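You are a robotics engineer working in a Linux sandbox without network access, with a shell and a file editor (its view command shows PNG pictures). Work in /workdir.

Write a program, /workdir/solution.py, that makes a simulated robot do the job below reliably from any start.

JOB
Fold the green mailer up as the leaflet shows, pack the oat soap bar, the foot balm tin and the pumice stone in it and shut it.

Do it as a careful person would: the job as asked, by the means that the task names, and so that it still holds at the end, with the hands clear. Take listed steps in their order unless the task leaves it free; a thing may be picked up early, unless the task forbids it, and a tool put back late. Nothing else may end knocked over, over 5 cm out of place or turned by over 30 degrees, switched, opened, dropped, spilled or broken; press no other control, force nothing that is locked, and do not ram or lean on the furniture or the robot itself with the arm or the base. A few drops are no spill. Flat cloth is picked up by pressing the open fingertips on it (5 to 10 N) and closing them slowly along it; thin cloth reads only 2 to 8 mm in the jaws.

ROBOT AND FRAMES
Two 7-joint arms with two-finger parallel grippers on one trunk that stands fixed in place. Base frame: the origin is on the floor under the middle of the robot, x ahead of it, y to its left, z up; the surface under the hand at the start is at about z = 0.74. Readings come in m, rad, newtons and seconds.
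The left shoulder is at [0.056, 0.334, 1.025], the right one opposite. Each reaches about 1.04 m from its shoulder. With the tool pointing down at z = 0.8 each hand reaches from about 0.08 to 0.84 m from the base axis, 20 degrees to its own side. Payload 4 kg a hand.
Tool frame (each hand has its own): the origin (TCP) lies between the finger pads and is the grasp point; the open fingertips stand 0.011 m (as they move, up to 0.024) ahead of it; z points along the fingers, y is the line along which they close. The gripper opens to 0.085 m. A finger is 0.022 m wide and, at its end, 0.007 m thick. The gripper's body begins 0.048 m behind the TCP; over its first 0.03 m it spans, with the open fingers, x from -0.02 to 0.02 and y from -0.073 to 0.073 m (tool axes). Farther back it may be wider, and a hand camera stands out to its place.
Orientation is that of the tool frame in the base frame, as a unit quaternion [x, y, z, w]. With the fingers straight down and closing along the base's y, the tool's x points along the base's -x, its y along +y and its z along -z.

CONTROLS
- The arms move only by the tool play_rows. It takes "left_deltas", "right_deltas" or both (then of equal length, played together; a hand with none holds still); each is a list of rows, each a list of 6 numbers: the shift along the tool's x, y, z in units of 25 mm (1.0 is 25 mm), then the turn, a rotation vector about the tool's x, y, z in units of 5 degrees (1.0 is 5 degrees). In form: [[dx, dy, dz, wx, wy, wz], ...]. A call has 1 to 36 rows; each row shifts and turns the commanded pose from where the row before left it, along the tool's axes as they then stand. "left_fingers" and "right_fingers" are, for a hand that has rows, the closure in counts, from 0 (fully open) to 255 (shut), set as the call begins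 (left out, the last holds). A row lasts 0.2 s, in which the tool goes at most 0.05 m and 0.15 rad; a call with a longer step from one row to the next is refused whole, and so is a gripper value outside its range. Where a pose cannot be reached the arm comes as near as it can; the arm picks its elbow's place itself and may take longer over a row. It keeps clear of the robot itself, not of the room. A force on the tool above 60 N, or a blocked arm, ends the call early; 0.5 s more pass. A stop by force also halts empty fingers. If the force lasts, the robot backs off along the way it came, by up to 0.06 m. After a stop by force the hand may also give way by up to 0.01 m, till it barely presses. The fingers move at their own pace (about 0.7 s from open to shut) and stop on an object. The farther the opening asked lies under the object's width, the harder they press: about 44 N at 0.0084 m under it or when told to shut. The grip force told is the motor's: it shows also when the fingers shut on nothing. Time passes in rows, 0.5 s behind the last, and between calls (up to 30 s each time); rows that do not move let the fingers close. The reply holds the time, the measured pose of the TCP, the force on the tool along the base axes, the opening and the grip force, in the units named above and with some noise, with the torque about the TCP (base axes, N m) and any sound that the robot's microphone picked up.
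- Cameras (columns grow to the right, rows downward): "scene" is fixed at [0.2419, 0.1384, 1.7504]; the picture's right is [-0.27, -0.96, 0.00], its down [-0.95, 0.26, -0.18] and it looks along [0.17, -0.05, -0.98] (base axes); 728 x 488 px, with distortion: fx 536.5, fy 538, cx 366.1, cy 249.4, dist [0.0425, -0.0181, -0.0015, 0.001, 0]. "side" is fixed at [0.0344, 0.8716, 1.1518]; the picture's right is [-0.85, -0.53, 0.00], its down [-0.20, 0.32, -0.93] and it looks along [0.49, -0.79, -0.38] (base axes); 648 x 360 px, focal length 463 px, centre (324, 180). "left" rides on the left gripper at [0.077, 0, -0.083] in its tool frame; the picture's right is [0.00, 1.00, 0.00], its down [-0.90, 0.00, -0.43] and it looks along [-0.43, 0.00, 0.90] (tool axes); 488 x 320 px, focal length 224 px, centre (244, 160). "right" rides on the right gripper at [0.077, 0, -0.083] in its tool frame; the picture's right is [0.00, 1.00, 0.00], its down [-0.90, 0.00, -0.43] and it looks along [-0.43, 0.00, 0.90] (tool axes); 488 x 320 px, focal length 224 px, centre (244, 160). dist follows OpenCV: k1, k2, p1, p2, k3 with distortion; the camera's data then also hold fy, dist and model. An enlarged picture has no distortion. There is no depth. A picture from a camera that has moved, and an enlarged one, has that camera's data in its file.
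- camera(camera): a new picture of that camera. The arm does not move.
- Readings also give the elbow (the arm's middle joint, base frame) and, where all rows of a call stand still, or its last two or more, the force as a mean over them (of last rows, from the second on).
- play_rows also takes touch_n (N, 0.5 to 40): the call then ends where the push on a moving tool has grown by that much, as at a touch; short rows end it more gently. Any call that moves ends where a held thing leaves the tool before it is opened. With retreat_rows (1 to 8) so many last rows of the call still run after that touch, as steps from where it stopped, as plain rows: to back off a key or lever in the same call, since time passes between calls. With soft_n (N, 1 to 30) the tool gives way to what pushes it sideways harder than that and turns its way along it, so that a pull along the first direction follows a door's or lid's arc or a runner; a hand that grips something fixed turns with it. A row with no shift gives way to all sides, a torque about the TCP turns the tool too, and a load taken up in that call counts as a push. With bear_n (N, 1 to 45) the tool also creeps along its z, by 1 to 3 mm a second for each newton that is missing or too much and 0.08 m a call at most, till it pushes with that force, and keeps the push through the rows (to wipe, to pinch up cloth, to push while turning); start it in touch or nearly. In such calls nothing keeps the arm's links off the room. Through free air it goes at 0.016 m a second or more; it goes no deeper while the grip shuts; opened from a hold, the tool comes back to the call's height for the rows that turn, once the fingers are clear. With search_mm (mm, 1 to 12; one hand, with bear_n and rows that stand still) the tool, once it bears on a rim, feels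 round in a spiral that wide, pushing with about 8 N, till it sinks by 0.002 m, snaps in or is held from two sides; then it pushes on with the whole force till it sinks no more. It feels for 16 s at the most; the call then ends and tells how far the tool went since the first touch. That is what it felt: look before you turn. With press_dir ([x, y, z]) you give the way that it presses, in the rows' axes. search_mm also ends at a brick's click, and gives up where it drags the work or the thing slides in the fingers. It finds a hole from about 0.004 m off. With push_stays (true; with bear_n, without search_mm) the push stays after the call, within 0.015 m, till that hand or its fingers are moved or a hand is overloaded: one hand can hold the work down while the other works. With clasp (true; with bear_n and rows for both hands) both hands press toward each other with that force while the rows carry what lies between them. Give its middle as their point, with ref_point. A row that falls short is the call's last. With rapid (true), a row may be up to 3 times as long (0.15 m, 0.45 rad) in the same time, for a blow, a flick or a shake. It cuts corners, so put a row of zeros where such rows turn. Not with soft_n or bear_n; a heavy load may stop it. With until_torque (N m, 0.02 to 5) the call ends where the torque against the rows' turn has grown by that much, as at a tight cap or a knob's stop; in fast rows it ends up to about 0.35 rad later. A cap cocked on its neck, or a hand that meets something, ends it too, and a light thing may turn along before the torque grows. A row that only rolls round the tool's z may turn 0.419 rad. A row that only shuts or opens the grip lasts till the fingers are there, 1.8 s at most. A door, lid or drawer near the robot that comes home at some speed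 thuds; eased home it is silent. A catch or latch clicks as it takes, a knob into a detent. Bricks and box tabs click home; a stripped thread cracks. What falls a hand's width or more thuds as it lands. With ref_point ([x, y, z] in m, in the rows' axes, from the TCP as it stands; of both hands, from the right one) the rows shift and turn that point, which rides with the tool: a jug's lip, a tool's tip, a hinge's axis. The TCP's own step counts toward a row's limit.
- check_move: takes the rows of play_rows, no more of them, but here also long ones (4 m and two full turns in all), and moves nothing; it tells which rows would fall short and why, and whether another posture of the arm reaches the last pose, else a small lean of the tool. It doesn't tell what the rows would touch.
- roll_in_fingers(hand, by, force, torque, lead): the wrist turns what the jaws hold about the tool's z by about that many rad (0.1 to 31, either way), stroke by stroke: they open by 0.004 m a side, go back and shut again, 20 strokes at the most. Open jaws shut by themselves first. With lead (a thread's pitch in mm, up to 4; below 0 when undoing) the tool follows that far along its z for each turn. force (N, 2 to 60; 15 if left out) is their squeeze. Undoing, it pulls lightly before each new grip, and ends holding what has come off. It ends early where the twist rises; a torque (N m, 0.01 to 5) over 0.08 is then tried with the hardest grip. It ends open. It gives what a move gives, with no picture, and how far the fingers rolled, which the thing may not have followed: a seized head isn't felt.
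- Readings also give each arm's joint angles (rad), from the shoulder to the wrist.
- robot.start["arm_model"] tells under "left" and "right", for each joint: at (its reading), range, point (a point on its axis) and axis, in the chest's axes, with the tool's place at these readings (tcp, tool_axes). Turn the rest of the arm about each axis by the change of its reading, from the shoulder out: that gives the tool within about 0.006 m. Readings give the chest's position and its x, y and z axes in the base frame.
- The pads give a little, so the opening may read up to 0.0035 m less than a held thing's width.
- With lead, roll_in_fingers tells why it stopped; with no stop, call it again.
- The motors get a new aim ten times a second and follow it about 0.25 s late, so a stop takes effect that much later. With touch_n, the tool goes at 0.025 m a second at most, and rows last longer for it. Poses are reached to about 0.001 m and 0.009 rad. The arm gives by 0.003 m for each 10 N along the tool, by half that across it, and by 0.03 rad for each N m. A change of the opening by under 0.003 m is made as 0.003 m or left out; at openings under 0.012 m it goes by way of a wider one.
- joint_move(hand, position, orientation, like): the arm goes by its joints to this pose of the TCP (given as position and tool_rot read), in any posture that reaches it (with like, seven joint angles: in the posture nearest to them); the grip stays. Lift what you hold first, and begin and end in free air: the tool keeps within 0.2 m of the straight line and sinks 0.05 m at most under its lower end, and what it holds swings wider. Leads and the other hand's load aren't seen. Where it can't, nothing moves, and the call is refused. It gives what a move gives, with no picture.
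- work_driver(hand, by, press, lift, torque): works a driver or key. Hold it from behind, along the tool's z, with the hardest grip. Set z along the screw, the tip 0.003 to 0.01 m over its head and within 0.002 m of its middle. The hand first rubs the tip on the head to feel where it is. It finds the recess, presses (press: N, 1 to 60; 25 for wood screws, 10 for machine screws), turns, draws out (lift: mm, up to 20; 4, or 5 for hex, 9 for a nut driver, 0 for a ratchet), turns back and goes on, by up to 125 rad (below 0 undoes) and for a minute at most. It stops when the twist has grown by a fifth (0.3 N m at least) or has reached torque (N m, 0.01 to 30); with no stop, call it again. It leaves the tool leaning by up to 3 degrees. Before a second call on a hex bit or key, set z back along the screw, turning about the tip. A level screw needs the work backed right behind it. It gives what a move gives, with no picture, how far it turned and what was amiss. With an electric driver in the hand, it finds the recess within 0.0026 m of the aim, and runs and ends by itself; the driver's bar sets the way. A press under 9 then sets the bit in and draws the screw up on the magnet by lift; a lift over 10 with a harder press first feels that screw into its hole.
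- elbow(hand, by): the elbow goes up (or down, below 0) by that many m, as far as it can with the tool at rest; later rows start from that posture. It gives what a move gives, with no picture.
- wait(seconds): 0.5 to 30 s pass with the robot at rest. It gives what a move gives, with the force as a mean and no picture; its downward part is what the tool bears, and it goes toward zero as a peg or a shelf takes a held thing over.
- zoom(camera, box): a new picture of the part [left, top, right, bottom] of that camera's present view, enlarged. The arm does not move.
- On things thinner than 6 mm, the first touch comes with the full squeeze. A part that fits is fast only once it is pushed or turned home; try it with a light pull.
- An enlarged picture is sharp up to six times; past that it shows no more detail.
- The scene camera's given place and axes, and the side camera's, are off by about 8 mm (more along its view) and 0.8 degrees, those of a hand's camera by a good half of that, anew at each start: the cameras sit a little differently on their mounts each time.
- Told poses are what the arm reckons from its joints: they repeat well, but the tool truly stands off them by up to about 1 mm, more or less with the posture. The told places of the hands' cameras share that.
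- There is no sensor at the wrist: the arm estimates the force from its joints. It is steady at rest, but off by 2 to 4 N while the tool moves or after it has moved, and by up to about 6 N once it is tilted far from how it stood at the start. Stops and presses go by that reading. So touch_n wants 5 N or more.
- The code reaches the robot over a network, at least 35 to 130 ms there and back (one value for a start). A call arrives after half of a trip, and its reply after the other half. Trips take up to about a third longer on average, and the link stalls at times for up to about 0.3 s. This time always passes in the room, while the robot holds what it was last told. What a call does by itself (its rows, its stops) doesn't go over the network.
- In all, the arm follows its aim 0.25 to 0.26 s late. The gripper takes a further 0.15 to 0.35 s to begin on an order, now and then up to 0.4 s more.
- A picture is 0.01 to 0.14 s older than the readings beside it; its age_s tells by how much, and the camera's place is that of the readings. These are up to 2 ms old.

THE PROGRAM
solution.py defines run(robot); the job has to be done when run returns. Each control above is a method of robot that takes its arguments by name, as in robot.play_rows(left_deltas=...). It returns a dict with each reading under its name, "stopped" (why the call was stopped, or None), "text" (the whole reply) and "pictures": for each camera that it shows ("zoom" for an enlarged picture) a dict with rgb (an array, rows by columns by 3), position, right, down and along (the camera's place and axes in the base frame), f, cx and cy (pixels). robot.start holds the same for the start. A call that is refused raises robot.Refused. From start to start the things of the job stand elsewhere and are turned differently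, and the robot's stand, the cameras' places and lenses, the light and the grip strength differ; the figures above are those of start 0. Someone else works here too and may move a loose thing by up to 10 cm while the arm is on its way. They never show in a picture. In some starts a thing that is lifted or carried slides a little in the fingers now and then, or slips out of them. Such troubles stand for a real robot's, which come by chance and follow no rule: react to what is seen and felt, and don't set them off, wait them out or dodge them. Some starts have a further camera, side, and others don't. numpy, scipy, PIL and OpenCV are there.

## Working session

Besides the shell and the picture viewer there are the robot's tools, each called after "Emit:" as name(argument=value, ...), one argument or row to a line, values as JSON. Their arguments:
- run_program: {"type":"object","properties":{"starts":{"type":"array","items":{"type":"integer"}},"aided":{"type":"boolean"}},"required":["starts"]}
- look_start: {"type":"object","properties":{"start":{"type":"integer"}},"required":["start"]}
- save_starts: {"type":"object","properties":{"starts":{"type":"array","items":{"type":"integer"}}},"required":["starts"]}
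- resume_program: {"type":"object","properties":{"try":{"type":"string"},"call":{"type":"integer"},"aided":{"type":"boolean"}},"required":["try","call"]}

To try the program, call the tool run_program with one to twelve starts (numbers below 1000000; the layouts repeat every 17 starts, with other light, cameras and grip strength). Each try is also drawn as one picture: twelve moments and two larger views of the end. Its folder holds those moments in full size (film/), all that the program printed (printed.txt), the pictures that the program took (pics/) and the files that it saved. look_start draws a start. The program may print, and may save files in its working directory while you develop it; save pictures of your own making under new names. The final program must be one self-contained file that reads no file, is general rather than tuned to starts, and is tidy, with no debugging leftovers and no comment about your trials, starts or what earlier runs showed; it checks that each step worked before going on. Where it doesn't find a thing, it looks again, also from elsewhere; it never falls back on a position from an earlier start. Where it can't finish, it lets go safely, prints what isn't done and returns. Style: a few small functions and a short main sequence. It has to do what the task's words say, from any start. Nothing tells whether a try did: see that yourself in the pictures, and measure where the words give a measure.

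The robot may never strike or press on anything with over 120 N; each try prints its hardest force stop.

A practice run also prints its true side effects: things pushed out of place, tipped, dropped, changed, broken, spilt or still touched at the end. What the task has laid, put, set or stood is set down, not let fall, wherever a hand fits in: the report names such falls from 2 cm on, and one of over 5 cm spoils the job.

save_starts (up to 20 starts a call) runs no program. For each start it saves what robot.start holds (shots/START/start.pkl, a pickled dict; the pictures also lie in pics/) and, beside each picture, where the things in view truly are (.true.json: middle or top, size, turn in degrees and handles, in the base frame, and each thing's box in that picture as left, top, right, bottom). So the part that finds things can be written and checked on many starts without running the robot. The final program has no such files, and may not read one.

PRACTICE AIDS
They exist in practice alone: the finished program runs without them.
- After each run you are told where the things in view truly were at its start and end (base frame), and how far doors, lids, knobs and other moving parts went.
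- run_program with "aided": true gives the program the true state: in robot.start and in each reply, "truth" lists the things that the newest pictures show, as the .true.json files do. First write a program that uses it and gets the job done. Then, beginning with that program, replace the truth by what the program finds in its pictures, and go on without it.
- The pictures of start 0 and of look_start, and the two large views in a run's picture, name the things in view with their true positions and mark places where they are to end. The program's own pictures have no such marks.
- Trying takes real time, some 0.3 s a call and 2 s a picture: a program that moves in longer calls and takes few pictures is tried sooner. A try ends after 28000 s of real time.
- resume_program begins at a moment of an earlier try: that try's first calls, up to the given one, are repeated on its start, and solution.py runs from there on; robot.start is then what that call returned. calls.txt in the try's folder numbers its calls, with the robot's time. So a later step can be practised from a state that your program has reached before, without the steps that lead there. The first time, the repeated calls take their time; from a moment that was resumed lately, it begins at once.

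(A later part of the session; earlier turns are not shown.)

```bash
cd /workdir && wc -l src/* && cat src/a_model.py src/b_see.py
```

```text
  118 src/a_model.py
  312 src/b_see.py
  173 src/c_rig.py
  332 src/d_fold.py
  337 src/e_pack.py
 1272 total
"""Fold a roll-end mailer, pack three things in it and shut it.

Lengths are in mm and angles in degrees. The box frame lies on the table under the middle of the
mailer's floor: x runs to the right wall, y towards the lid, z up. Sides are -1 (left) and +1 (right).
"""
import re
from collections import defaultdict, namedtuple

import cv2
import numpy as np
from scipy.spatial.transform import Rotation

LEFT, RIGHT = -1, 1
HAND = {LEFT: 'left', RIGHT: 'right'}
TABLE = 740.0
DOWN = np.diag([-1.0, 1.0, -1.0])
TIP = np.array([0, 0, 24.2])


class Failed(Exception):
    """A step did not work; the message tells what is left undone."""


# ---------------------------------------------------------------- geometry

def sin(a):
    return np.sin(np.radians(a))


def cos(a):
    return np.cos(np.radians(a))


def rot(axis, angle):
    c, s = cos(angle), sin(angle)
    return np.array({'x': [[1, 0, 0], [0, c, -s], [0, s, c]],
                     'y': [[c, 0, s], [0, 1, 0], [-s, 0, c]],
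                     'z': [[c, -s, 0], [s, c, 0], [0, 0, 1]]}[axis])


def aim(spin, front=0, right=0):
    """Fingers down and spun about the vertical, the wrist then leaning to the front and to the right."""
    return rot('x', front) @ rot('y', right) @ rot('z', spin) @ DOWN


def reach(gap):
    """How far the fingertips stand ahead of the TCP at this opening."""
    return np.sqrt(57.5 ** 2 - (gap / 2 - 5.5) ** 2) - 33


def mirrored(half):
    return half + [(-x, y) for x, y in half[::-1]]


def panels():
    """Each panel of the blank: (parent, axis of its crease, the crease's offset, outline when flat)."""
    notch = [(11 * sin(a), -112 + 11 * cos(a)) for a in (15, 45, 70, 90)]
    corner = [(50.3 + 22 * cos(a), 246.5 + 22 * sin(a)) for a in (0, 22, 45, 68, 90)]
    table = {'floor': (None, 'x', 0, mirrored([(88.3, -54.1), (88.3, 54.1)])),
             'front': ('floor', 'x', -54.1, mirrored(notch + [(85, -112), (85, -54.1)])),
             'back': ('floor', 'x', 54.1, mirrored([(85, 54.1), (85, 112)])),
             'lid': ('back', 'x', 112, mirrored([(77.2, 112), (77.2, 216.8)])),
             'tuck': ('lid', 'x', 216.8, mirrored([(72.3, 216.8)] + corner))}
    ear = [(85, 57), (131, 57), (134.5, 61), (134.5, 94), (110, 108.5), (85, 110)]
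    wing = [(77.2, 114), (86, 116), (97, 122), (110, 136), (125.5, 158), (125.5, 192.5), (77.2, 210)]
    inner = [(153, 51), (208.8, 48.3), (208.8, 38), (210.3, 37), (210.3, 20), (208.8, 19)]
    for s in HAND:
        for name, parent, outline in (
                ('front ear', 'front', [(x, -y) for x, y in ear]), ('back ear', 'back', ear), ('wing', 'lid', wing),
                ('outer', 'floor', [(88.3, -55.3), (146.2, -55.3), (146.2, 55.3), (88.3, 55.3)]),
                ('top', ('outer', s), [(146.2, -51.3), (153, -51.3), (153, 51.3), (146.2, 51.3)]),
                ('inner', ('top', s), inner + [(x, -y) for x, y in inner[::-1]])):
            table[name, s] = (parent, 'y', s * outline[0][0], [(s * x, y) for x, y in outline])
    return table


def rim_samples(spacing=7):
    """Places along every edge of the panels: the edge's two corners and the share of the way between them."""
    samples, first = [], 0
    for *_, outline in PANELS.values():
        for i in range(len(outline)):
            j = (i + 1) % len(outline)
            count = int(round(np.linalg.norm(np.subtract(outline[i], outline[j])) / spacing))
            samples += [(first + i, first + j, [(k + 0.5) / count]) for k in range(count)]
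        first += len(outline)
    return map(np.array, zip(*samples))


PANELS = panels()
RIM_FROM, RIM_TO, RIM_SHARE = rim_samples()


def box_frame(state):
    return np.array([state['x'], state['y'], TABLE]), rot('z', state['yaw'])


def slabs(state):
    """The mid-plane outline and the normal of each panel in the base frame, for a state that holds the
    mailer's x, y and yaw and the angle of each crease."""
    frames, found = {None: box_frame(state)}, []
    for name, (parent, axis, offset, outline) in PANELS.items():
        origin, R = frames[parent]
        pivot = np.array([0, offset, 1.5] if axis == 'x' else [offset, 0, 1.5])
        fold = rot(axis, state[name] * np.sign(offset) * (1 if axis == 'x' else -1))
        origin, R = frames[name] = origin + R @ (pivot - fold @ pivot), R @ fold
        found.append((np.array(outline) @ R[:, :2].T + origin + 1.5 * R[:, 2], R[:, 2]))
    return found


def gripper_hulls(gap):
    """Corner points of convex pieces that enclose a gripper, in its tool frame."""
    def block(x0, x1, y0, y1, z0, z1):
        return [(x, y, z) for x in (x0, x1) for y in (y0, y1) for z in (z0, z1)]
    y, z = gap / 2, reach(gap)
    joint = block(-18, 18, y, y + 32, z - 54, z - 37)
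    finger = [block(-11, 11, y, y + 13, z - 40, z), joint + block(-18, 18, 6, 66, -88, -68)]
    body = [block(-62, 40, -42, 42, -135, -85) + block(-20, 20, -35, 35, -70, -63), block(-45, 45, -45, 45, -330, -135)]
    return [np.array(h) * (1, s, 1) for h in finger for s in (-1, 1)] + [np.array(h) for h in body]


# ---------------------------------------------------------------- seeing the mailer

CARD = (0.68, 1, 0.76)


class View:
    """One picture of a hand camera, white-balanced, with the share of green card in each pixel and with
    the grippers masked out. The state's entries (side, 0..5) correct the camera's given place and axes."""

    def __init__(self, side, picture, reply, state):
        self.side, self.f, self.centre = side, picture['f'], np.array([picture['cx'], picture['cy']]) - 0.5
        self.place = 1000 * np.array(picture['position'])
        self.axes = np.array([picture['right'], picture['down'], picture['along']]).T
        self.rgb = np.asarray(picture['rgb'], np.float32)
        self.size = np.array(self.rgb.shape[1::-1])
        self.free = self.unhidden(reply, state)
        if ('white', side) not in state:
            state['white', side] = self.table_colour()
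        self.rgb /= state['white', side]
        self.green = self.card_share()

    def camera(self, state):
        error = np.array([state[self.side, i] for i in range(6)])
        return self.place + self.axes @ error[:3], self.axes @ Rotation.from_rotvec(np.radians(error[3:])).as_matrix()

    def pixels(self, seen):
        return self.centre + self.f * seen[..., :2] / np.maximum(seen[..., 2:], 1e-3)

    def paint(self, shapes, scale=1.0, convex=False):
        """A mask of polygons given in the camera's frame."""
        mask = np.zeros((self.size[::-1] * scale).astype(int), np.uint8)
        for shape in shapes:
            ahead = in_front(shape, convex)
            if len(ahead) > 2:
                corners = np.int32(np.round(16 * ((self.pixels(ahead) + 0.5) * scale - 0.5)))
                cv2.fillPoly(mask, [cv2.convexHull(corners) if convex else corners], 255, shift=4)
        return mask

    def unhidden(self, reply, state):
        place, axes = self.camera(state)
        hulls = []
        for side, hand in HAND.items():
            p, R = measured(reply, side)
            pieces = gripper_hulls(1000 * reply[hand + '_finger_gap'])
            hulls += [(h @ R.T + p - place) @ axes for h in (pieces[:4] if side == self.side else pieces)]
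        margin = 9 if state[self.side, 0] else 31
        return cv2.dilate(self.paint(hulls, convex=True), np.ones((margin, margin), np.uint8)) == 0

    def table_colour(self):
        """The tint of the bare table. The card's tint tells it roughly, also where the table is overexposed."""
        colours = cv2.blur(self.rgb, (3, 3))[self.free] + 1
        colours = colours[(colours[:, 1] > 0.5 * np.percentile(colours[:, 1], 90)) & (colours.max(1) < 250)]
        tint = colours / colours[:, 1:2]
        rough = np.median(np.vstack([tint[tint[:, 0] < 0.8], [CARD] * 100]), axis=0) / CARD
        return np.median(np.vstack([tint[abs(tint - rough).max(1) < 0.05], [rough] * 3000]), axis=0)

    def card_share(self):
        r, g, b = cv2.split(cv2.GaussianBlur(self.rgb, (0, 0), 0.6))
        excess = g - (r + b) / 2
        pure = np.minimum(excess / (g + 6) / 0.22, (g - r) / (g + 6) / 0.22)
        near = np.ones((5, 5), np.uint8)
        edge = excess / np.maximum(cv2.dilate(excess, near), 1) * (cv2.dilate(pure, near) > 1)
        inside = cv2.erode(np.clip(2 * pure - 1, 0, 1), np.ones((3, 3), np.uint8))
        return np.maximum(np.clip(2 * edge - 0.5, 0, 1), inside)

    def faces(self, state, parts):
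        """Each panel's near face in the camera's frame."""
        place, axes = self.camera(state)
        return [(p + 1.5 * n * np.sign((place - p[0]) @ n) - place) @ axes for p, n in parts]

    def rim(self, state, parts):
        """Points along all panels' edges in the camera's frame, and a step along the edge at each."""
        corners = np.vstack(self.faces(state, parts))
        along = corners[RIM_TO] - corners[RIM_FROM]
        return corners[RIM_FROM] + RIM_SHARE * along, along / np.linalg.norm(along, axis=1, keepdims=True)

    def edges(self, state, parts, width):
        """Which rim points lie on the silhouette, their outward normals, how far out the green ends there
        (up to width pixels) and how far that can be trusted."""
        points, along = self.rim(state, parts)
        at = self.pixels(points)
        normal = (self.pixels(points + along) - at) @ [[0, 1], [-1, 0]]
        stretch = np.linalg.norm(normal, axis=1) + 1e-9
        normal /= stretch[:, None]
        across = np.float32(at[:, None] + np.arange(0.5 - width, width)[:, None] * normal[:, None])
        sample = lambda image: cv2.remap(np.float32(image), across, None, cv2.INTER_LINEAR)
        model = sample(self.paint(self.faces(state, parts)) / 255)
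        step = model[:, :width].mean(1) - model[:, width:].mean(1)
        near = model[:, width - 3] - model[:, width + 2]
        used = (abs(step) > 0.9 - 1 / width) & (abs(near) > 0.9) & (sample(self.free).min(1) > 0.99) & (points[:, 2] > 25)
        facing = np.vstack([np.tile(n, (len(p), 1)) for p, n in parts])[RIM_FROM] @ self.axes
        used &= abs(np.sum(facing * points, 1)) > 0.12 * np.linalg.norm(points, axis=1)
        offset = sample(self.green).sum(1) - width
        doubt = np.hypot(width / 4, 0.8 * self.f / points[:, 2].clip(1))
        return used, (normal * np.sign(step)[:, None])[used], offset[used], doubt[used]

    def from_above(self, image, state, x, y, z=0.0):
        """The image's values at these base-frame places, z over the table; 0 outside the picture."""
        place, axes = self.camera(state)
        uv = self.pixels((np.dstack([x, y, np.full(x.shape, TABLE + z)]) - place) @ axes)
        return cv2.remap(np.float32(image), np.float32(uv), None, cv2.INTER_LINEAR)


def measured(reply, side):
    hand = HAND[side]
    return 1000 * np.array(reply[hand + '_position']), Rotation.from_quat(reply[hand + '_tool_rot']).as_matrix()


def in_front(points, convex, near=8.0):
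    """The part of a polygon, or of a convex body, that lies in front of the camera."""
    if points[:, 2].min() > near:
        return points
    kept = []
    for i, a in enumerate(points):
        if a[2] > near:
            kept.append(a)
        for b in points[:i] if convex else [points[(i + 1) % len(points)]]:
            if (a[2] > near) != (b[2] > near):
                kept.append(a + (b - a) * (near - a[2]) / (b[2] - a[2]))
    return np.array(kept)


def fit(views, state, spread, widths=(24, 24, 12, 12, 6, 6, 3, 3)):
    """Fits the entries of the state that spread names, each held near its old value by its spread.
    Returns the new state and the share of the silhouette that runs along an edge of the green."""
    keys, sigma = list(spread), np.array(list(spread.values()), float)
    start, state = np.array([state[k] for k in keys]), state.copy()
    for width in widths:
        parts = slabs(state)
        edges = [view.edges(state, parts, width) for view in views]
        offset, doubt = (np.concatenate([e[i] for e in edges]) for i in (2, 3))

        def outward(changed):
            moved = defaultdict(float, {**state, **changed})
            parts = slabs(moved)
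            return np.concatenate([np.sum(v.pixels(v.rim(moved, parts)[0][used]) * normal, 1)
                                   for v, (used, normal, _, _) in zip(views, edges)])

        here, now = outward({}), np.array([state[k] for k in keys])
        slopes = np.array([(outward({k: state[k] + 0.01}) - here) / 0.01 for k in keys])
        move = np.zeros(len(keys))
        for _ in range(4):
            weight = 1 / (doubt ** 2 + 2 * (offset - move @ slopes) ** 2)
            move = np.linalg.solve(slopes * weight @ slopes.T + np.diag(sigma ** -2),
                                   slopes * weight @ offset + (start - now) / sigma ** 2)
        state.update(zip(keys, now + move))
    return state, np.sum(abs(offset) < 0.8 * width) / max(len(offset), 15)


def clash(views, state):
    """How many pixels differ between the model's silhouette and the green that is seen."""
    parts = slabs(state)
    return sum(np.sum((abs(v.paint(v.faces(state, parts), 0.25) / 255 - v.green[2::4, 2::4]) > 0.5) & v.free[2::4, 2::4])
               for v in views)


def likely_places(views, state, count=4):
    """The shifted and turned states near this one that suit the pictures best."""
    shifts = range(-125, 126, 25)
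    states = [defaultdict(float, {**state, 'x': state['x'] + x, 'y': state['y'] + y, 'yaw': state['yaw'] + turn})
              for x in shifts for y in shifts for turn in (-30, -15, 0, 15, 30)]
    return [state] + sorted(states, key=lambda s: clash(views, s))[:count]


# ---------------------------------------------------------------- seeing the table and the things

GRID = 4.0
GRID_X, GRID_Y = np.meshgrid(np.arange(100, 1000, GRID), np.arange(-500, 800, GRID), indexing='ij')


def table_map(views, state, image_of, x=GRID_X, y=GRID_Y, z=0.0):
    """The mean over the views of an image of theirs, laid onto a level grid; nan where none shows it."""
    total = sum(v.from_above(image_of(v) * v.free, state, x, y, z) for v in views)
    weight = sum(v.from_above(v.free, state, x, y, z) for v in views)
    return np.where(weight > 0.5, total / np.maximum(weight, 0.5), np.nan)


def best_match(votes, x, y, stencil_of, yaws, handicap=0):
    """The score, x, y and yaw at which a turned stencil gathers the most votes."""
    found, votes = [], np.float32(np.nan_to_num(votes))
    for yaw in yaws:
        score = cv2.filter2D(votes, -1, np.float32(stencil_of(yaw)), borderType=cv2.BORDER_CONSTANT) - handicap
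        at = np.unravel_index(score.argmax(), score.shape)
        found.append((score[at], x[at], y[at], yaw))
    return max(found)


def slab_stencil(length, width, corner, inner, outer, pitch, yaw):
    """Gives the mean within a rounded rectangle, to a depth of inner, less the mean of a band round it."""
    half = int((np.hypot(length, width) / 2 + outer) / pitch)
    x, y = pitch * np.mgrid[-half:half + 1, -half:half + 1]
    u = abs(x * cos(yaw) + y * sin(yaw)) - length / 2 + corner
    v = abs(y * cos(yaw) - x * sin(yaw)) - width / 2 + corner
    distance = np.hypot(u.clip(0), v.clip(0)) + np.maximum(u, v).clip(None, 0) - corner
    within = lambda d: np.clip((d - distance) / pitch + 0.5, 0, 1)
    inside, outside = within(0) - within(-inner), within(outer) - within(0)
    return inside / inside.sum() - outside / outside.sum()


def find_blank(views, state):
    """The flat blank's x, y and yaw, by a search of the whole table."""
    def stencil(yaw, half=75):
        mask = np.zeros((2 * half + 1,) * 2, np.float32)
        for points, _ in slabs(defaultdict(float, yaw=yaw)):
            cv2.fillPoly(mask, [np.int32(np.round(points[:, 1::-1] / GRID + half))], 1)
        return mask
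    votes = table_map(views, state, lambda v: v.green) - 0.5
    return dict(zip(('x', 'y', 'yaw'), best_match(votes, GRID_X, GRID_Y, stencil, range(-270, 90, 5))[1:]))


def cells(points):
    """The row and column of the table's grid for base-frame points."""
    index = np.round((np.asarray(points)[..., :2] - (GRID_X[0, 0], GRID_Y[0, 0])) / GRID)
    return np.int32(np.clip(index, 0, np.array(GRID_X.shape) - 1))


def distance_to(polygons):
    mask = np.ones(GRID_X.shape, np.uint8)
    for polygon in polygons:
        cv2.fillPoly(mask, [cells(polygon)[:, ::-1].copy()], 0)
    return cv2.distanceTransform(mask, cv2.DIST_L2, 5) * GRID


def tints(view):
    """The logarithms of red over green and of green over blue."""
    r, g, b = cv2.split(np.log(cv2.GaussianBlur(view.rgb, (0, 0), 0.8) + 8))
    return r - g, g - b


class Table:
    """The table's near edge, the tray, and how much room there is round the tray and the leaflet."""

    def __init__(self, views, state):
        warm = table_map(views, state, lambda v: sum(tints(v)))
        light = table_map(views, state, lambda v: np.log(v.rgb[..., 1] + 10))
        bare = distance_to([points for points, _ in slabs(state)]) > 8
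        near = bare & (abs(GRID_Y - state['y']) < 450)
        rise = lambda image, most: np.nan_to_num(np.roll(image, -2, 0) - np.roll(image, 2, 0)).clip(-most, most)
        onto_table = (rise(light, 0.5) - 2 * rise(warm, 0.25)) * near * (GRID_X < state['x'])
        self.edge = GRID_X[onto_table.sum(1).argmax(), 0]
        ridge = cv2.morphologyEx(np.float32(np.nan_to_num(warm)).clip(0), cv2.MORPH_TOPHAT, np.ones((7, 7)))
        cream = (warm.clip(0, 0.15) + 2 * ridge.clip(0, 0.1)) * bare * (GRID_X > self.edge + 4) * (GRID_Y < 400)
        tin = cv2.morphologyEx(np.uint8(table_map(views, state, purple, z=25) > 0.4), cv2.MORPH_OPEN, np.ones((4, 4)))
        to_tin = cv2.distanceTransform(1 - tin, cv2.DIST_L2, 5) * GRID
        rim = lambda yaw: slab_stencil(250, 150, 12, 10, 12, GRID, yaw)
        score, x, y, yaw = best_match(cream, GRID_X, GRID_Y, rim, range(0, 180, 3), np.clip((to_tin - 70) / 2000, 0, 0.07))
        self.tray = np.array([x, y]) if score > 0.02 else None
        self.to_tray = distance_to([cv2.boxPoints(((x, y), (250, 150), yaw))])
        drawn = (table_map(views, state, lambda v: v.green) > 0.2) & near & (GRID_X > state['x'] + 100)
        drawn = cv2.morphologyEx(np.uint8(drawn), cv2.MORPH_OPEN, np.ones((3, 3), np.uint8)) > 0
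        leaflet = [cv2.convexHull(np.float32(np.c_[GRID_X[drawn], GRID_Y[drawn]]))[:, 0]] if drawn.any() else []
        self.clearance = np.minimum(self.to_tray, distance_to(leaflet) - 40)

    def room(self, outline, x, y, yaw):
        """The least distance from the tray and the leaflet of box-frame points, for arrays of x and y."""
        places = np.stack([x, y], -1)[..., None, :] + outline @ rot('z', yaw)[:2, :2].T
        index = cells(places)
        return self.clearance[index[..., 0], index[..., 1]].min(-1)


def purple(view):
    return np.clip(-tints(view)[1] / 0.2, 0, 1)


def brown(view):
    red, yellow = tints(view)
    return np.clip((red + yellow - 0.2) / 0.25, 0, 1) * (red > 0.08) * (yellow > 0.08)


def stony(view):
    red, yellow = tints(view)
    pink = np.clip((1.5 * red - yellow) / 0.06, -0.3, 1.3) * (red > 0)
    return pink * (1 - np.clip(3 * purple(view), 0, 1)) * np.clip((0.4 - red - yellow) / 0.1, 0, 1)


# The patch is where a thing shows its telling colour (length, width, corner radius), at these depths below its top.
# The side is that of the wall beside which it is packed; grip is how far down the fingers take it.
Thing = namedtuple('Thing', 'name width height colour patch depths side grip')
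THINGS = (Thing('oat soap bar', 44, 23, brown, (69, 18, 1), (0,), RIGHT, 17),
          Thing('pumice stone', 40, 22, stony, (73, 39, 8), (3, 18), LEFT, 17),
          Thing('foot balm tin', 48, 21, purple, (48, 48, 24), (0, 5), 0, 10))
INSIDE = np.dstack(np.meshgrid(np.arange(-78, 79, 2), np.arange(-50, 51, 2), [0]))


def find_thing(thing, views, state, around, radius, floor):
    """The x, y and yaw of a thing that lies so high over the table near that place, or None."""
    yaws = range(0, 180, 6) if thing.side else [0]
    for pitch in 3.0, 1.0:
        steps = np.arange(-radius, radius + 1, pitch)
        x, y = np.meshgrid(around[0] + steps, around[1] + steps, indexing='ij')
        votes = np.min([table_map(views, state, thing.colour, x, y, floor + thing.height - d) for d in thing.depths], axis=0)
        if thing.colour is not stony:
            votes = cv2.morphologyEx(np.float32(np.nan_to_num(votes)), cv2.MORPH_CLOSE, np.ones((int(9 / pitch),) * 2))
        score, *around, yaw = best_match(votes, x, y, lambda a: slab_stencil(*thing.patch, 30, 9, pitch, a), yaws)
        radius, yaws = 60, yaw + np.arange(-6, 7) if thing.side else yaws
    return np.array([*around, yaw]) if score > 0.48 else None


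def contents(view, state):
    """A map of the tints inside the box."""
    origin, B = box_frame(state)
    x, y, _ = np.moveaxis(origin + INSIDE @ B.T, 2, 0)
    return np.dstack([table_map([view], state, lambda _: tint, x, y, 19) for tint in tints(view)])


def newcomer(before, after):
    """The box-frame x and y of what is new in the second map of the box's contents, or None."""
    changed = np.uint8(np.linalg.norm(np.nan_to_num(after - before), axis=2) > 0.16)
    changed = cv2.morphologyEx(changed, cv2.MORPH_OPEN, np.ones((6, 6))) > 0
    return INSIDE[changed].mean(0)[:2] if changed.sum() > 120 else None
```

```bash
cd /workdir && cat src/c_rig.py src/d_fold.py
```

```text
# ---------------------------------------------------------------- moving the hands

def pose(place, R, point=TIP):
    """The tool pose that puts a point of the tool at a place."""
    return np.array(place, float) - R @ point, R


def spin_and_lean(side, R):
    """A tool's turn about the vertical, within that wrist's own range, and its lean as a rotation vector."""
    axis = np.cross([0, 0, -1], R[:, 2])
    lean = axis / max(np.linalg.norm(axis), 1e-9) * np.arctan2(np.linalg.norm(axis), -R[2, 2])
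    upright = Rotation.from_rotvec(-lean).as_matrix() @ R @ DOWN
    least = -60 if side == LEFT else -270
    return (np.degrees(np.arctan2(upright[1, 0], upright[0, 0])) - least) % 360 + least, lean


def fine_path(side, poses, step, turn):
    """The poses after the first, filled in so that none is more than a step and a turn from the one before."""
    path = []
    for (p0, R0), (p1, R1) in zip(poses, poses[1:]):
        (spin0, lean0), (spin1, lean1) = spin_and_lean(side, R0), spin_and_lean(side, R1)
        angle = np.hypot(spin1 - spin0, np.degrees(np.linalg.norm(lean1 - lean0)))
        count = max(1, int(np.ceil(max(np.linalg.norm(p1 - p0) / step, angle / turn) - 1e-3)))
        while True:
            shares = np.arange(count + 1) / count
            turns = [Rotation.from_rotvec(lean0 + t * (lean1 - lean0)).as_matrix() @ aim(spin0 + t * (spin1 - spin0))
                     for t in shares]
            if max(Rotation.from_matrix(a.T @ b).magnitude() for a, b in zip(turns, turns[1:])) < 0.145:
                break
            count += 1
        path += [(p0 + t * (p1 - p0), R) for t, R in zip(shares[1:], turns[1:])]
    return path


def rows(poses):
    return [np.r_[R0.T @ (p1 - p0) / 25, Rotation.from_matrix(R0.T @ R1).as_rotvec(degrees=True) / 5].tolist()
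            for (p0, R0), (p1, R1) in zip(poses, poses[1:])]


class Rig:
    """The two hands, moved by poses in the box frame, and what is known about the mailer."""

    def __init__(self, robot):
        self.robot, self.reply = robot, robot.start
        self.goal = {side: measured(self.reply, side) for side in HAND}
        self.state = defaultdict(float)
        self.springy = set()
        self.table, self.clicks = None, 0

    def call(self, control, **arguments):
        """Uses one of the robot's controls and counts the clicks that are heard meanwhile."""
        reply = getattr(self.robot, control)(**arguments)
        self.clicks += ''.join(re.findall('heard:.*', reply['text'])).count('click')
        return reply

    def local(self, p, R):
        origin, B = box_frame(self.state)
        return B.T @ (p - origin), B.T @ R

    def world(self, p, R):
        origin, B = box_frame(self.state)
        return origin + B @ p, B @ R

    def shifted(self, side, x, y, z):
        p, R = self.local(*self.goal[side])
        return p + (x, y, z), R

    def gap(self, side):
        return 1000 * self.reply[HAND[side] + '_finger_gap']

    def posture(self, side, target):
        """Goes to a pose with the elbow out and the wrist in the middle of its range."""
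        p, R = self.world(*target)
        spin = np.radians(spin_and_lean(side, R)[0])
        like = [-0.7, 1.2, -1.5, 2.1, 1.25, 1.35, 1.77 - spin] if side == LEFT else [0.5, 1.2, -1.2, 1.3, 1.1, 1.35, 1.57 + spin]
        self.reply = self.call('joint_move', hand=HAND[side], position=(p / 1000).tolist(), like=[float(q) for q in like],
                               orientation=Rotation.from_matrix(R).as_quat().tolist())
        if self.reply['stopped']:
            self.goal[side] = measured(self.reply, side)
            raise Failed(self.reply['stopped'])
        self.goal[side] = p, R

    def set_elbow(self, side, swivel=76):
        """Swings an elbow that has drifted back to so many degrees outward from straight up."""
        shoulder, (p, R) = np.array([56, -334 * side, 1025]), measured(self.reply, side)
        outward = side * np.cross(p - 310 * R[:, 2] - shoulder, (0, 0, 1))
        upward = side * np.cross(outward, p - 310 * R[:, 2] - shoulder)
        outward, upward = outward / np.linalg.norm(outward), upward / np.linalg.norm(upward)
        out, up = np.array([outward, upward]) @ (1000 * np.array(self.reply[HAND[side] + '_elbow']) - shoulder)
        if out > 0 and abs(np.degrees(np.arctan2(out, up)) - swivel) > 8:
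            self.reply = self.call('elbow', hand=HAND[side], by=(np.hypot(out, up) * cos(swivel) - up) * upward[2] / 1000)

    def move(self, ways, gaps=None, step=44, turn=8, still=0, **options):
        """Plays the hands' ways together. The openings are set as the move begins."""
        gaps = gaps or {}
        ways = {side: [self.world(*p) for p in ways.get(side, [])] or [self.goal[side]] for side in {*ways, *gaps}}
        paths = {side: fine_path(side, [self.goal[side]] + way, step, turn) for side, way in ways.items()}
        count = max(map(len, paths.values())) + still
        paths = {side: path + path[-1:] * (count - len(path)) for side, path in paths.items()}
        fingers = {HAND[side] + '_fingers': round(255 * (1 - gap / 85)) for side, gap in gaps.items()}
        return self.play(paths, fingers, options)

    def play(self, paths, fingers, options, hitches=0):
        """Returns False if the move ended at a touch that was asked for."""
        deltas = {HAND[side] + '_deltas': rows([self.goal[side]] + path[:36]) for side, path in paths.items()}
        self.reply = self.call('play_rows', **deltas, **fingers, **options)
        stopped = self.reply['stopped'] or ''
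        if stopped or 'out of reach' in self.reply['text']:
            self.goal.update({side: measured(self.reply, side) for side in HAND if side in paths or HAND[side] in stopped})
            if 'touch_n' in options and 'as was asked' in self.reply['text']:
                return False
            short = max(np.linalg.norm(path[-1][0] - self.goal[side][0]) for side, path in paths.items())
            if not stopped and short < 2 + 3 * hitches:
                return True
            if hitches > 1 or stopped and 'left the tool' not in self.reply['text']:
                raise Failed(stopped or 'a pose is out of reach')
            row = re.search(r'stopped in row (\d+)', self.reply['text'])
            rest = {side: path[int(row[1]) - 1 if row else min(len(path), 36) - 1:] for side, path in paths.items()}
            paths = {side: fine_path(side, [self.goal[side]] + path, 45, 8.3) for side, path in rest.items()}
            count = max(map(len, paths.values()))
            return self.play({side: p[:1] * (count - len(p)) + p for side, p in paths.items()}, {}, options, hitches + 1)
        self.goal.update({side: path[:36][-1] for side, path in paths.items()})
        rest = {side: path[36:] for side, path in paths.items() if len(path) > 36}
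        return self.play(rest, {}, options, hitches) if rest else True

    def go(self, side, way=(), gap=None, **options):
        return self.move({side: way}, None if gap is None else {side: gap}, **options)

    def views(self, sides=HAND):
        pictures = {side: self.call('camera', camera=HAND[side])['pictures'][HAND[side]] for side in sides}
        return [View(side, picture, self.reply, self.state) for side, picture in pictures.items()]

    def settle(self, angles):
        """Notes creases that are held at known angles from now on."""
        self.state.update(angles)
        self.springy -= set(angles)

    def look(self, expected=None):
        """Finds the mailer's place and its free creases' angles anew; expected gives those that were just moved."""
        expected, views = expected or {}, self.views()
        self.springy |= set(expected)
        spread = {'x': 10, 'y': 10, 'yaw': 4, **{name: 15 if name in expected else 5 for name in self.springy}}
        guesses = [defaultdict(float, {**self.state, **angles}) for angles in ([expected, {}] if expected else [{}])]
        state, share = min((fit(views, guess, spread) for guess in guesses), key=lambda found: clash(views, found[0]))
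        if share < 0.6:
            state, share = min((fit(views, guess, spread) for guess in likely_places(views, guesses[0])),
                               key=lambda found: clash(views, found[0]))
        if share < 0.4:
            raise Failed('the mailer is not seen as it should be')
        self.state = state

    def arrive(self, ways, gaps=None, swivel=76):
        """Moves, looks, and follows the mailer if it is not where it was thought to be."""
        self.move(ways, gaps)
        for side in ways:
            self.set_elbow(side, swivel)
        self.look()
        for _ in range(3):
            if all(np.linalg.norm(self.world(*way[-1])[0] - self.goal[side][0]) < 10 for side, way in ways.items()):
                break
            self.move({side: way[-1:] for side, way in ways.items()})
            self.look()

    def let_go(self):
        """Frees whatever the hands hold and draws them back and up."""
        self.move({}, {side: min(self.gap(side) + 14, 85) for side in HAND}, still=2)
        ways = {}
        for side in HAND:
            p, R = self.local(*self.goal[side])
            ways[side] = [(p - 60 * R[:, 2], R), (p - 60 * R[:, 2] + (0, 0, max(0, 160 - p[2])), R)]
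        self.move(ways, step=20)


# ---------------------------------------------------------------- finding the blank and laying it square

def above(rig, x, y, z, spin):
    """A hand that points straight down, given in the base frame."""
    return rig.local(np.array([x, y, z], float), aim(spin))


def survey(rig):
    """Finds the blank, the tray and the leaflet, and calibrates both hand cameras on the blank."""
    rig.posture(LEFT, above(rig, 430, 330, 1060, 0))
    rig.posture(RIGHT, above(rig, 430, -130, 1060, 0))
    cameras = {(side, i): 5 if i < 3 else 0.5 for side in HAND for i in range(6)}
    for shift in 0, 60, -40:
        views = []
        for spin, left, right in (0, 330, -130), (90, 190, -90):
            rig.move({LEFT: [above(rig, 440 + shift, left, 1045, spin)], RIGHT: [above(rig, 440 + shift, right, 1045, -spin)]},
                     {LEFT: 85, RIGHT: 85})
            views += rig.views()
        rig.state.update(find_blank(views[2:], rig.state))
        x, y, _ = rig.world(np.array([0, 40, 0]), DOWN)[0].clip((380, 100, 0), (480, 230, 0))
        for spin, ahead in (90, 0), (-20, 30):
            rig.move({side: [above(rig, x + ahead, y - 130 * side, 930, -spin * side)] for side in HAND})
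            views += rig.views()
        state, share = fit(views, rig.state, {'x': 30, 'y': 30, 'yaw': 8, **cameras}, (24, 24, 12, 12, 6, 6, 4, 4, 3, 3))
        table = Table(views[:4], state)
        if share > 0.9 and table.tray is not None:
            rig.state, rig.table = state, table
            return
    raise Failed('the flat blank or the tray is not found')


def footprint(angles):
    """Box-frame points along those edges of the mailer that lie near the table."""
    corners = np.vstack([points for points, _ in slabs(defaultdict(float, {**angles, 'x': 0, 'y': 0, 'yaw': 0}))])
    rim = (corners[RIM_FROM] + RIM_SHARE * (corners[RIM_TO] - corners[RIM_FROM]))[::2]
    return rim[rim[:, 2] < TABLE + 30, :2]


def work_places(table):
    """Where to raise the lid and where to fold the rest, with room for the fingers at the edges."""
    x, y = np.meshgrid(np.arange(table.edge + 60, max(410, table.edge + 61), 5), np.arange(215, 400, 5))
    later = np.maximum(table.edge + 145, 445 + 0.4 * (y - 215))
    room = np.minimum(table.room(np.vstack([footprint({}), [(-50, 303), (0, 303)]]), x, y, -90),
                      table.room(np.vstack([footprint({'back': 45}), [(255, -20), (255, 20)]]), later, y, -90))
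    best = (2 * y - x + 50 * (5 - room).clip(0)).argmin()
    return (x.flat[best], y.flat[best]), (later.flat[best], y.flat[best])


def next_place(table, state, goal):
    """The next x, y and yaw on the blank's way to the goal, clear of the tray and the leaflet."""
    outline, steps = footprint(state), np.arange(-150, 151, 10)
    turn = np.clip(-90 - state['yaw'], -26, 26)
    x, y = np.meshgrid(goal[0] + steps, goal[1] + steps)
    cost = np.hypot(x - goal[0], y - goal[1]) + 5 * (table.edge + 25 + 125 * abs(cos(state['yaw'] + turn)) - x).clip(0)
    room = table.room(outline, state['x'], state['y'], state['yaw'])
    for t in 0.25, 0.5, 0.75, 1:
        there = table.room(outline, state['x'] + t * (x - state['x']), state['y'] + t * (y - state['y']), state['yaw'] + t * turn)
        cost += 10 * (min(room + 15 * t, 10 + abs(turn) / 3) - there).clip(0)
    return x.flat[cost.argmin()], y.flat[cost.argmin()], state['yaw'] + turn


def slide(rig, goal):
    """Both hands press on the side walls and slide and turn the blank until its lid points away from the robot."""
    def pressing(side, z, x=None, y=None, yaw=None):
        origin, B = box_frame(rig.state if x is None else {'x': x, 'y': y, 'yaw': yaw})
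        R = aim(-30) if side == RIGHT else aim(30)
        lean = rot('z', -90) @ (rot('x', 12) @ rot('y', 18) if side == RIGHT else rot('y', -8)) @ rot('z', 90)
        return rig.local(*pose(origin + B @ (125 * side, 0, z), lean @ R))

    for _ in range(12):
        rig.arrive({side: [rig.shifted(side, 0, 0, 20), pressing(side, 80)] for side in HAND}, {LEFT: 0, RIGHT: 0})
        start = np.array([rig.state[k] for k in ('x', 'y', 'yaw')])
        if np.linalg.norm(start[:2] - goal) < 8 and abs(start[2] + 90) < 3:
            return
        end = np.array(next_place(rig.table, rig.state, goal))
        way = (end - start) * (1, 1, 1.35)
        count = int(max(abs(way[2]) / 4, np.linalg.norm(way[:2]) / 12)) + 1
        rig.move({side: [pressing(side, 12)] for side in HAND})
        rig.move({side: [pressing(side, -4, *start + way * i / count) for i in range(count + 1)] for side in HAND}, step=12)
        rig.state.update(zip(('x', 'y', 'yaw'), end))
    raise Failed('the blank does not come square')


def square_up(rig):
    slide(rig, work_places(rig.table)[0])


# ---------------------------------------------------------------- folding the box

class Crease:
    """Poses of a hand that lifts the panels beyond one crease of the floor with its outer finger."""

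    def __init__(self, turn, offset, length, along, gap, side=0):
        self.turn, self.offset, self.length, self.along, self.gap = rot('z', turn), offset, length, along, gap
        self.flip, self.rolls = side or 1, -side or 1

    def at(self, u, z, lean, roll=0, yaw=0, point=None):
        """u outward from the crease and z up, the wrist leaning outward; by default for the outer pad's corner."""
        point = np.array(point or (9 * self.rolls, -self.gap / 2, reach(self.gap))) * (self.flip, self.flip, 1)
        R = rot('z', yaw * self.rolls) @ aim(0 if self.flip > 0 else 180, lean, roll * self.rolls)
        return pose(self.turn @ (self.along, -self.offset - u, z), self.turn @ R, point)

    def under(self, angle, inset=12, lean=42, roll=15, yaw=0):
        """The pad's corner so far under the free edge of the panels, raised to that angle."""
        radius = self.length - inset
        return self.at(radius * cos(angle), radius * sin(angle) - 1, lean, roll, yaw)

    def beside(self, z):
        return self.at(self.length + 14, z, 42, 15)

    def prop(self):
        return self.at(self.length - 17, 9, 42, 15)


def corner_on(R, normal):
    """The point of the shut fingertips that meets a face with this outward normal."""
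    x, y, _ = np.clip(-4 * R.T @ normal, -1, 1)
    return TIP + (11 * x, 7 * y, 0)


def holding(side, x, y, front, out):
    """The way of a hand that comes from its own side to hold the floor down, and its pose as it presses."""
    R = aim(90 - 150 * side, front, side * out)
    return [pose((x, y, 12), R, TIP + (0, 0, 60)), pose((x, y, 12), R)], pose((x, y, out / 7 - 7), R)


def raise_back(rig):
    """A pad lifts the lid's far edge by friction, rolls its corner under it and swings it well past upright."""
    crease, R = Crease(180, 54, 214.5, 25, 50), aim(0, 33, 20)
    beside = lambda z: crease.at(224.5, z, 4, 0, -5)
    for side in HAND:
        rig.posture(side, pose((150 * side, 0, 200), aim(90 - 90 * side)))
    for inset in 4, 6, 8, 5:
        rig.arrive({LEFT: [beside(70)], RIGHT: [rig.shifted(RIGHT, 0, 0, 15), pose((20, -42, 60), R)]}, {LEFT: 50}, 55)
        rig.move({LEFT: [beside(10)], RIGHT: [pose((20, -42, 12), R)]})
        rig.move({LEFT: [beside(-1.5)], RIGHT: [pose((20, -42, -3), R)]}, step=5)
        rig.look(dict.fromkeys(rig.springy, 0))
        scoop = [crease.under(a, inset, 4, roll, -5) for a, roll in ((0, 0), (0, 0), (2, 0), (4, 10), (7, 24))]
        rig.go(LEFT, scoop + [crease.under(11, 3, 14, 24, 2), crease.under(16, 2, 21, 24, 2)], step=6, turn=5)
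        up = [crease.under(a, 3.4 - a / 11, 18 + a / 5, 24, 2) for a in range(24, 55, 6)]
        up += [crease.under(*k) for k in ((60, 0, 30, 22, 2), (66, 7, 30, 15), (72, 15, 28, 8), (78, 21, 24, 0))]
        over = [crease.under(a, 23, 25 - 0.3 * (a - 68), 0) for a in (*range(84, 133, 8), *range(124, 63, -6))]
        rig.go(LEFT, up + over + [crease.under(64, -30, 25, 0)], step=27)
        rig.go(LEFT, [pose((-30, 150, 275), aim(180))])
        rig.look({'back': 55, 'lid': 6, 'tuck': 2})
        if rig.state['back'] > 40:
            return rig.settle({'lid': 0.85 * rig.state['lid'], 'tuck': 1})
    raise Failed('the back wall does not rise')


def raise_front(rig):
    """The left hand tips the blank back by its lid, so that the right can get a finger under the front wall."""
    def tipping(angle, R=aim(90, 12, -10)):
        back, lid = rot('x', rig.state['back'] - angle), rot('x', rig.state['back'] + rig.state['lid'] - angle)
        return pose((-20, 54.1, 1.5) + back @ (0, 58, 0) + lid @ (0, 82, 1.5), R, corner_on(R, lid[:, 2]))

    crease = Crease(0, 54, 58, 28, 66)
    way, press = holding(LEFT, -5, 15, 10, 35)
    for _ in range(3):
        slide(rig, work_places(rig.table)[1])
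        rig.arrive({LEFT: [pose((-60, 40, 150), aim(100, 10, -10)), tipping(-14)], RIGHT: [crease.beside(70)]}, {RIGHT: 66})
        rig.move({LEFT: [tipping(-3)], RIGHT: [crease.beside(9)]})
        rig.go(LEFT, [tipping(4), tipping(11)], step=6)
        rig.go(RIGHT, [crease.prop()], step=12)
        rig.go(LEFT, [tipping(4), tipping(-3)], step=6)
        rig.go(LEFT, [tipping(-14), pose((-50, 20, 110), aim(170, 10, -15)), way[0], pose((-5, 15, 20), press[1])])
        rig.go(LEFT, [press], step=5)
        swing = [crease.under(a) for a in (30, 42, 55, 68, *range(80, 131, 10), *range(120, 49, -10))]
        rig.go(RIGHT, swing + [crease.under(45, -25)], step=12)
        rig.look({'front': 60})
        if rig.state['front'] > 45:
            return
        rig.move({LEFT: way[::-1], RIGHT: [rig.shifted(RIGHT, 30, 0, 40)]})
    raise Failed('the front wall does not rise')


def fold_ears(rig, side, leave):
    """One hand holds the floor while the other sweeps the two ears of its side inwards."""
    def tip(end, x, y, z, out, front=0):
        return pose((side * x, end * y, z), aim(90 - 90 * side, front * (end > 0), side * out))

    way, press = holding(LEFT, -65, 5, 15, 28) if side == RIGHT else holding(RIGHT, 48, -8, 2, 22)
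    rig.move({side: leave[side] + [tip(-1, 150, 102, 40, 38)], -side: leave[-side] + way}, {LEFT: 0, RIGHT: 0})
    rig.set_elbow(-side)
    rig.go(-side, [press], step=6)
    rig.look()
    for end, ear in (-1, 'front ear'), (1, 'back ear'):
        rig.set_elbow(side)
        at, back = (lambda *k: tip(end, *k)), end > 0
        rig.go(side, [at(160, -20, 80, 30), at(170, 70, 45, 38), at(150, 102, 30, 38)] * back + [at(116, 100, 16, 38)])
        rig.go(side, [at(116, 80, 16, 36), at(114, 60, 18, 32, 8), at(108, 42, 22, 20 + 8 * back, 22), at(92, 30, 24, 10, 24),
                      at(74, 31, 23, 0, 22), at(57, 43 + 4 * back, 22 - 3 * back, 0, 12)], step=10)
        rig.go(side, [at(74, 31, 26, 0, 18), at(92, 24, 30, 10, 20), at(110, 5, 40, 15, 15), at(130, 0, 70, 25, 10)], step=12)
        rig.look({(ear, side): 78})
        if rig.state[ear, side] < 50:
            raise Failed(f'the {HAND[side]} {ear} is not folded in')


def fold_right_ears(rig):
    fold_ears(rig, RIGHT, {RIGHT: [rig.shifted(RIGHT, 30, -10, 10)], LEFT: [rig.shifted(LEFT, 0, 0, 15)]})


def fold_left_ears(rig):
    fold_ears(rig, LEFT, {LEFT: [rig.shifted(LEFT, -30, -10, 50), pose((-160, -40, 90), aim(200, 10, -35))],
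                          RIGHT: [pose((110, -5, 110), aim(-30, 10, 22))]})


def at_right_ears(x, back, gap):
    return pose((x, 11, 14), aim(90, 35), (0, 0, reach(gap) + back))


def stand_walls(rig):
    """The left hand draws the front and back walls upright by their ears; the right pinches its ears together."""
    def jaws(x, y, z, front, gap):
        return pose((x, y, z), aim(180, front, -14), (0, 0, reach(gap)))

    aside = [rig.shifted(RIGHT, 15, -5, 75), pose((125, -45, 110), aim(20, 20, 20)), pose((120, -70, 110), aim(90, 30, 10))]
    rig.arrive({LEFT: [jaws(-105, 12, 110, -7, 85), jaws(-92, 12, 80, -7, 85)], RIGHT: aside}, {LEFT: 85, RIGHT: 0})
    rig.go(LEFT, [jaws(-92, 12, 63.5, -7, 85), jaws(-91, -5, 62, -7, 85), jaws(-91, -5, 57, 0, 85)], step=6, turn=4)
    for x, y, z, front, gap in (-90, 0, 54, 4, 62), (-89, 6, 50, 9, 44), (-88, 6, 45, 13, 26), (-87, 7, 39.5, 15, 14):
        rig.go(LEFT, [jaws(x, y, z, front, gap)], gap, still=1)
    rig.look({'front': 89, 'back': 88, **{(ear, s): 86 for ear in ('front ear', 'back ear') for s in HAND}})
    if min(rig.state['front'], rig.state['back']) < 78:
        raise Failed('the front and back walls do not stand upright')
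    rig.go(RIGHT, [at_right_ears(88, 75, 28), at_right_ears(88, 50, 28)], 28)
    rig.go(RIGHT, [at_right_ears(88, 0, 28)], step=12)
    rig.go(RIGHT, [at_right_ears(85, 0, 3)], 0, still=3)


def lift_side(rig, side, leave):
    """The hand that holds the box tips it, so that the other can get under the side wall and bend it up."""
    crease, tip = Crease(90 * side, 88.3, 120.2, 0, 66, side), rot('y', -7 * side)
    for attempt in range(3):
        rig.arrive({side: leave * (attempt == 0) + [crease.beside(70)]}, {side: 66}, 85 - 10 * side)
        p, R = level = rig.local(*rig.goal[-side])
        pivot = np.array([-90 * side, 0, 0])
        rig.move({side: [crease.beside(9)], -side: [(pivot + tip @ (p - pivot), tip @ R)]}, step=20, turn=2.5)
        rig.go(side, [crease.prop()], step=12)
        rig.go(-side, [level], turn=2.5)
        swing = [crease.under(a, 14) for a in (*range(14, 65, 10), *range(54, 23, -10))]
        rig.go(side, swing + [crease.under(20, -25), crease.under(30, -50)], step=20)
        rig.look({('outer', side): 28, ('top', side): 2, ('inner', side): 2})
        if rig.state['outer', side] + rig.state['top', side] / 2 > 15:
            return
    raise Failed(f'the {HAND[side]} wall does not rise')


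def astride(side, u, z, gap, lean=0):
    """The inner pad's tip so far outward from a side wall's crease and so high."""
    return Crease(90 * side, 88.3, 120.2, -5 * side, 0, side).at(u, z, lean, 15, point=(0, gap / 2, reach(gap)))


def roll_side(rig, side):
    """Pushes the side wall upright, rolls its inner half over the ears and pinches the two together."""
    rig.go(side, [astride(side, 150, 60, 0, 48), astride(side, 135, 22, 0, 48)], 0)
    upright = [astride(side, 93 * cos(a), 93 * sin(a), 0, 48 - (a - 20) / 3.5) for a in (20, 32, 44, 56, 66)]
    rig.go(side, [astride(side, 104, 20, 0, 48)] + upright, step=15)
    rig.go(side, [astride(side, 12, 99, 54, 30)], 54, still=1)
    over = (-11, 104, 27), (-37, 91, 20), (-50, 67, 10), (-51, 48, 4), (-48, 33, 0)
    rig.go(side, [astride(side, u, z, 54, lean) for u, z, lean in over], step=10)
    pinch(rig, side)


def pinch(rig, side):
    clicks = rig.clicks + 2
    for u, z, gap in (-37.5, 23, 41), (-24.5, 15, 27), (-14.5, 13, 17), (-8.5, 13, 11), (-7.5, 13, 8):
        rig.go(side, [astride(side, u, z, gap)], gap, still=1)
    seat(rig, side, clicks, (8, 7, 6))
    if rig.gap(side) > 11.5:
        raise Failed(f'the {HAND[side]} inner wall does not close')
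    rig.settle({('outer', side): 90, ('top', side): 81, ('inner', side): 99, ('front ear', side): 90, ('back ear', side): 90})


def seat(rig, side, clicks, gaps):
    """The jaws slide down a double wall to draw its tabs into their slots, until so many clicks have been heard."""
    for gap in gaps:
        if rig.clicks >= clicks:
            return
        rig.go(side, gap=15, still=2)
        rig.go(side, [astride(side, -8, 24, 9)])
        rig.go(side, gap=gap, still=3)
        rig.go(side, [astride(side, -8, 7, 9)], step=4, still=1)
        rig.go(side, [rig.shifted(side, 0, 0, measured(rig.reply, side)[0][2] - rig.goal[side][0][2] - 1)], still=1)


def roll_left_wall(rig):
    lift_side(rig, LEFT, [rig.shifted(LEFT, -12, -12, 50)])
    roll_side(rig, LEFT)


def roll_right_wall(rig):
    """A wall that has not clicked yet gets further tries once the ears are let go and both walls stand."""
    rig.go(RIGHT, gap=24, still=2)
    rig.go(RIGHT, [at_right_ears(87, 0, 24), at_right_ears(88, 75, 24)], step=25)
    lift_side(rig, RIGHT, [pose((150, -40, 90), aim(60, 20, 15))])
    roll_side(rig, RIGHT)
    for side in LEFT, RIGHT, LEFT:
        seat(rig, side, 4, (8, 7, 5))
    rig.settle({'front': 89, 'back': 90})


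def finish_box(rig):
    """Both hands slide the box to where the right one can pack it, then press the wall tops flat."""
    grips = {side: rig.shifted(side, 0, 0, 4) for side in HAND}
    rig.move({side: [grips[side]] for side in HAND}, step=4)
    rig.state.update(y=max(210, rig.state['y'] - 110), yaw=-90)
    rig.move({side: [grips[side]] for side in HAND}, step=12, turn=2)
    rig.move({}, {LEFT: 22, RIGHT: 22}, still=2)
    rig.move({side: [rig.shifted(side, 0, -20, 75)] for side in HAND})
    rig.look()
    for force in 27, 38:
        for side in RIGHT, LEFT:
            press_top(rig, side, force)
        if rig.clicks >= 4:
            return
    raise Failed('the four tabs of the side walls do not click')


def over_wall(side, z):
    return pose((84 * side, 0, z), aim(90, 15))


def press_top(rig, side, force):
    rig.go(side, [over_wall(side, 80), over_wall(side, 66)], 0)
    for z in 54, 51, 48, 45, 42:
        rig.go(side, [over_wall(side, z)], step=3, still=2)
        if rig.reply[HAND[side] + '_force'][2] > force:
            break
    rig.go(side, [over_wall(side, 100)])
    rig.settle({('top', side): 88, ('inner', side): 92})
```

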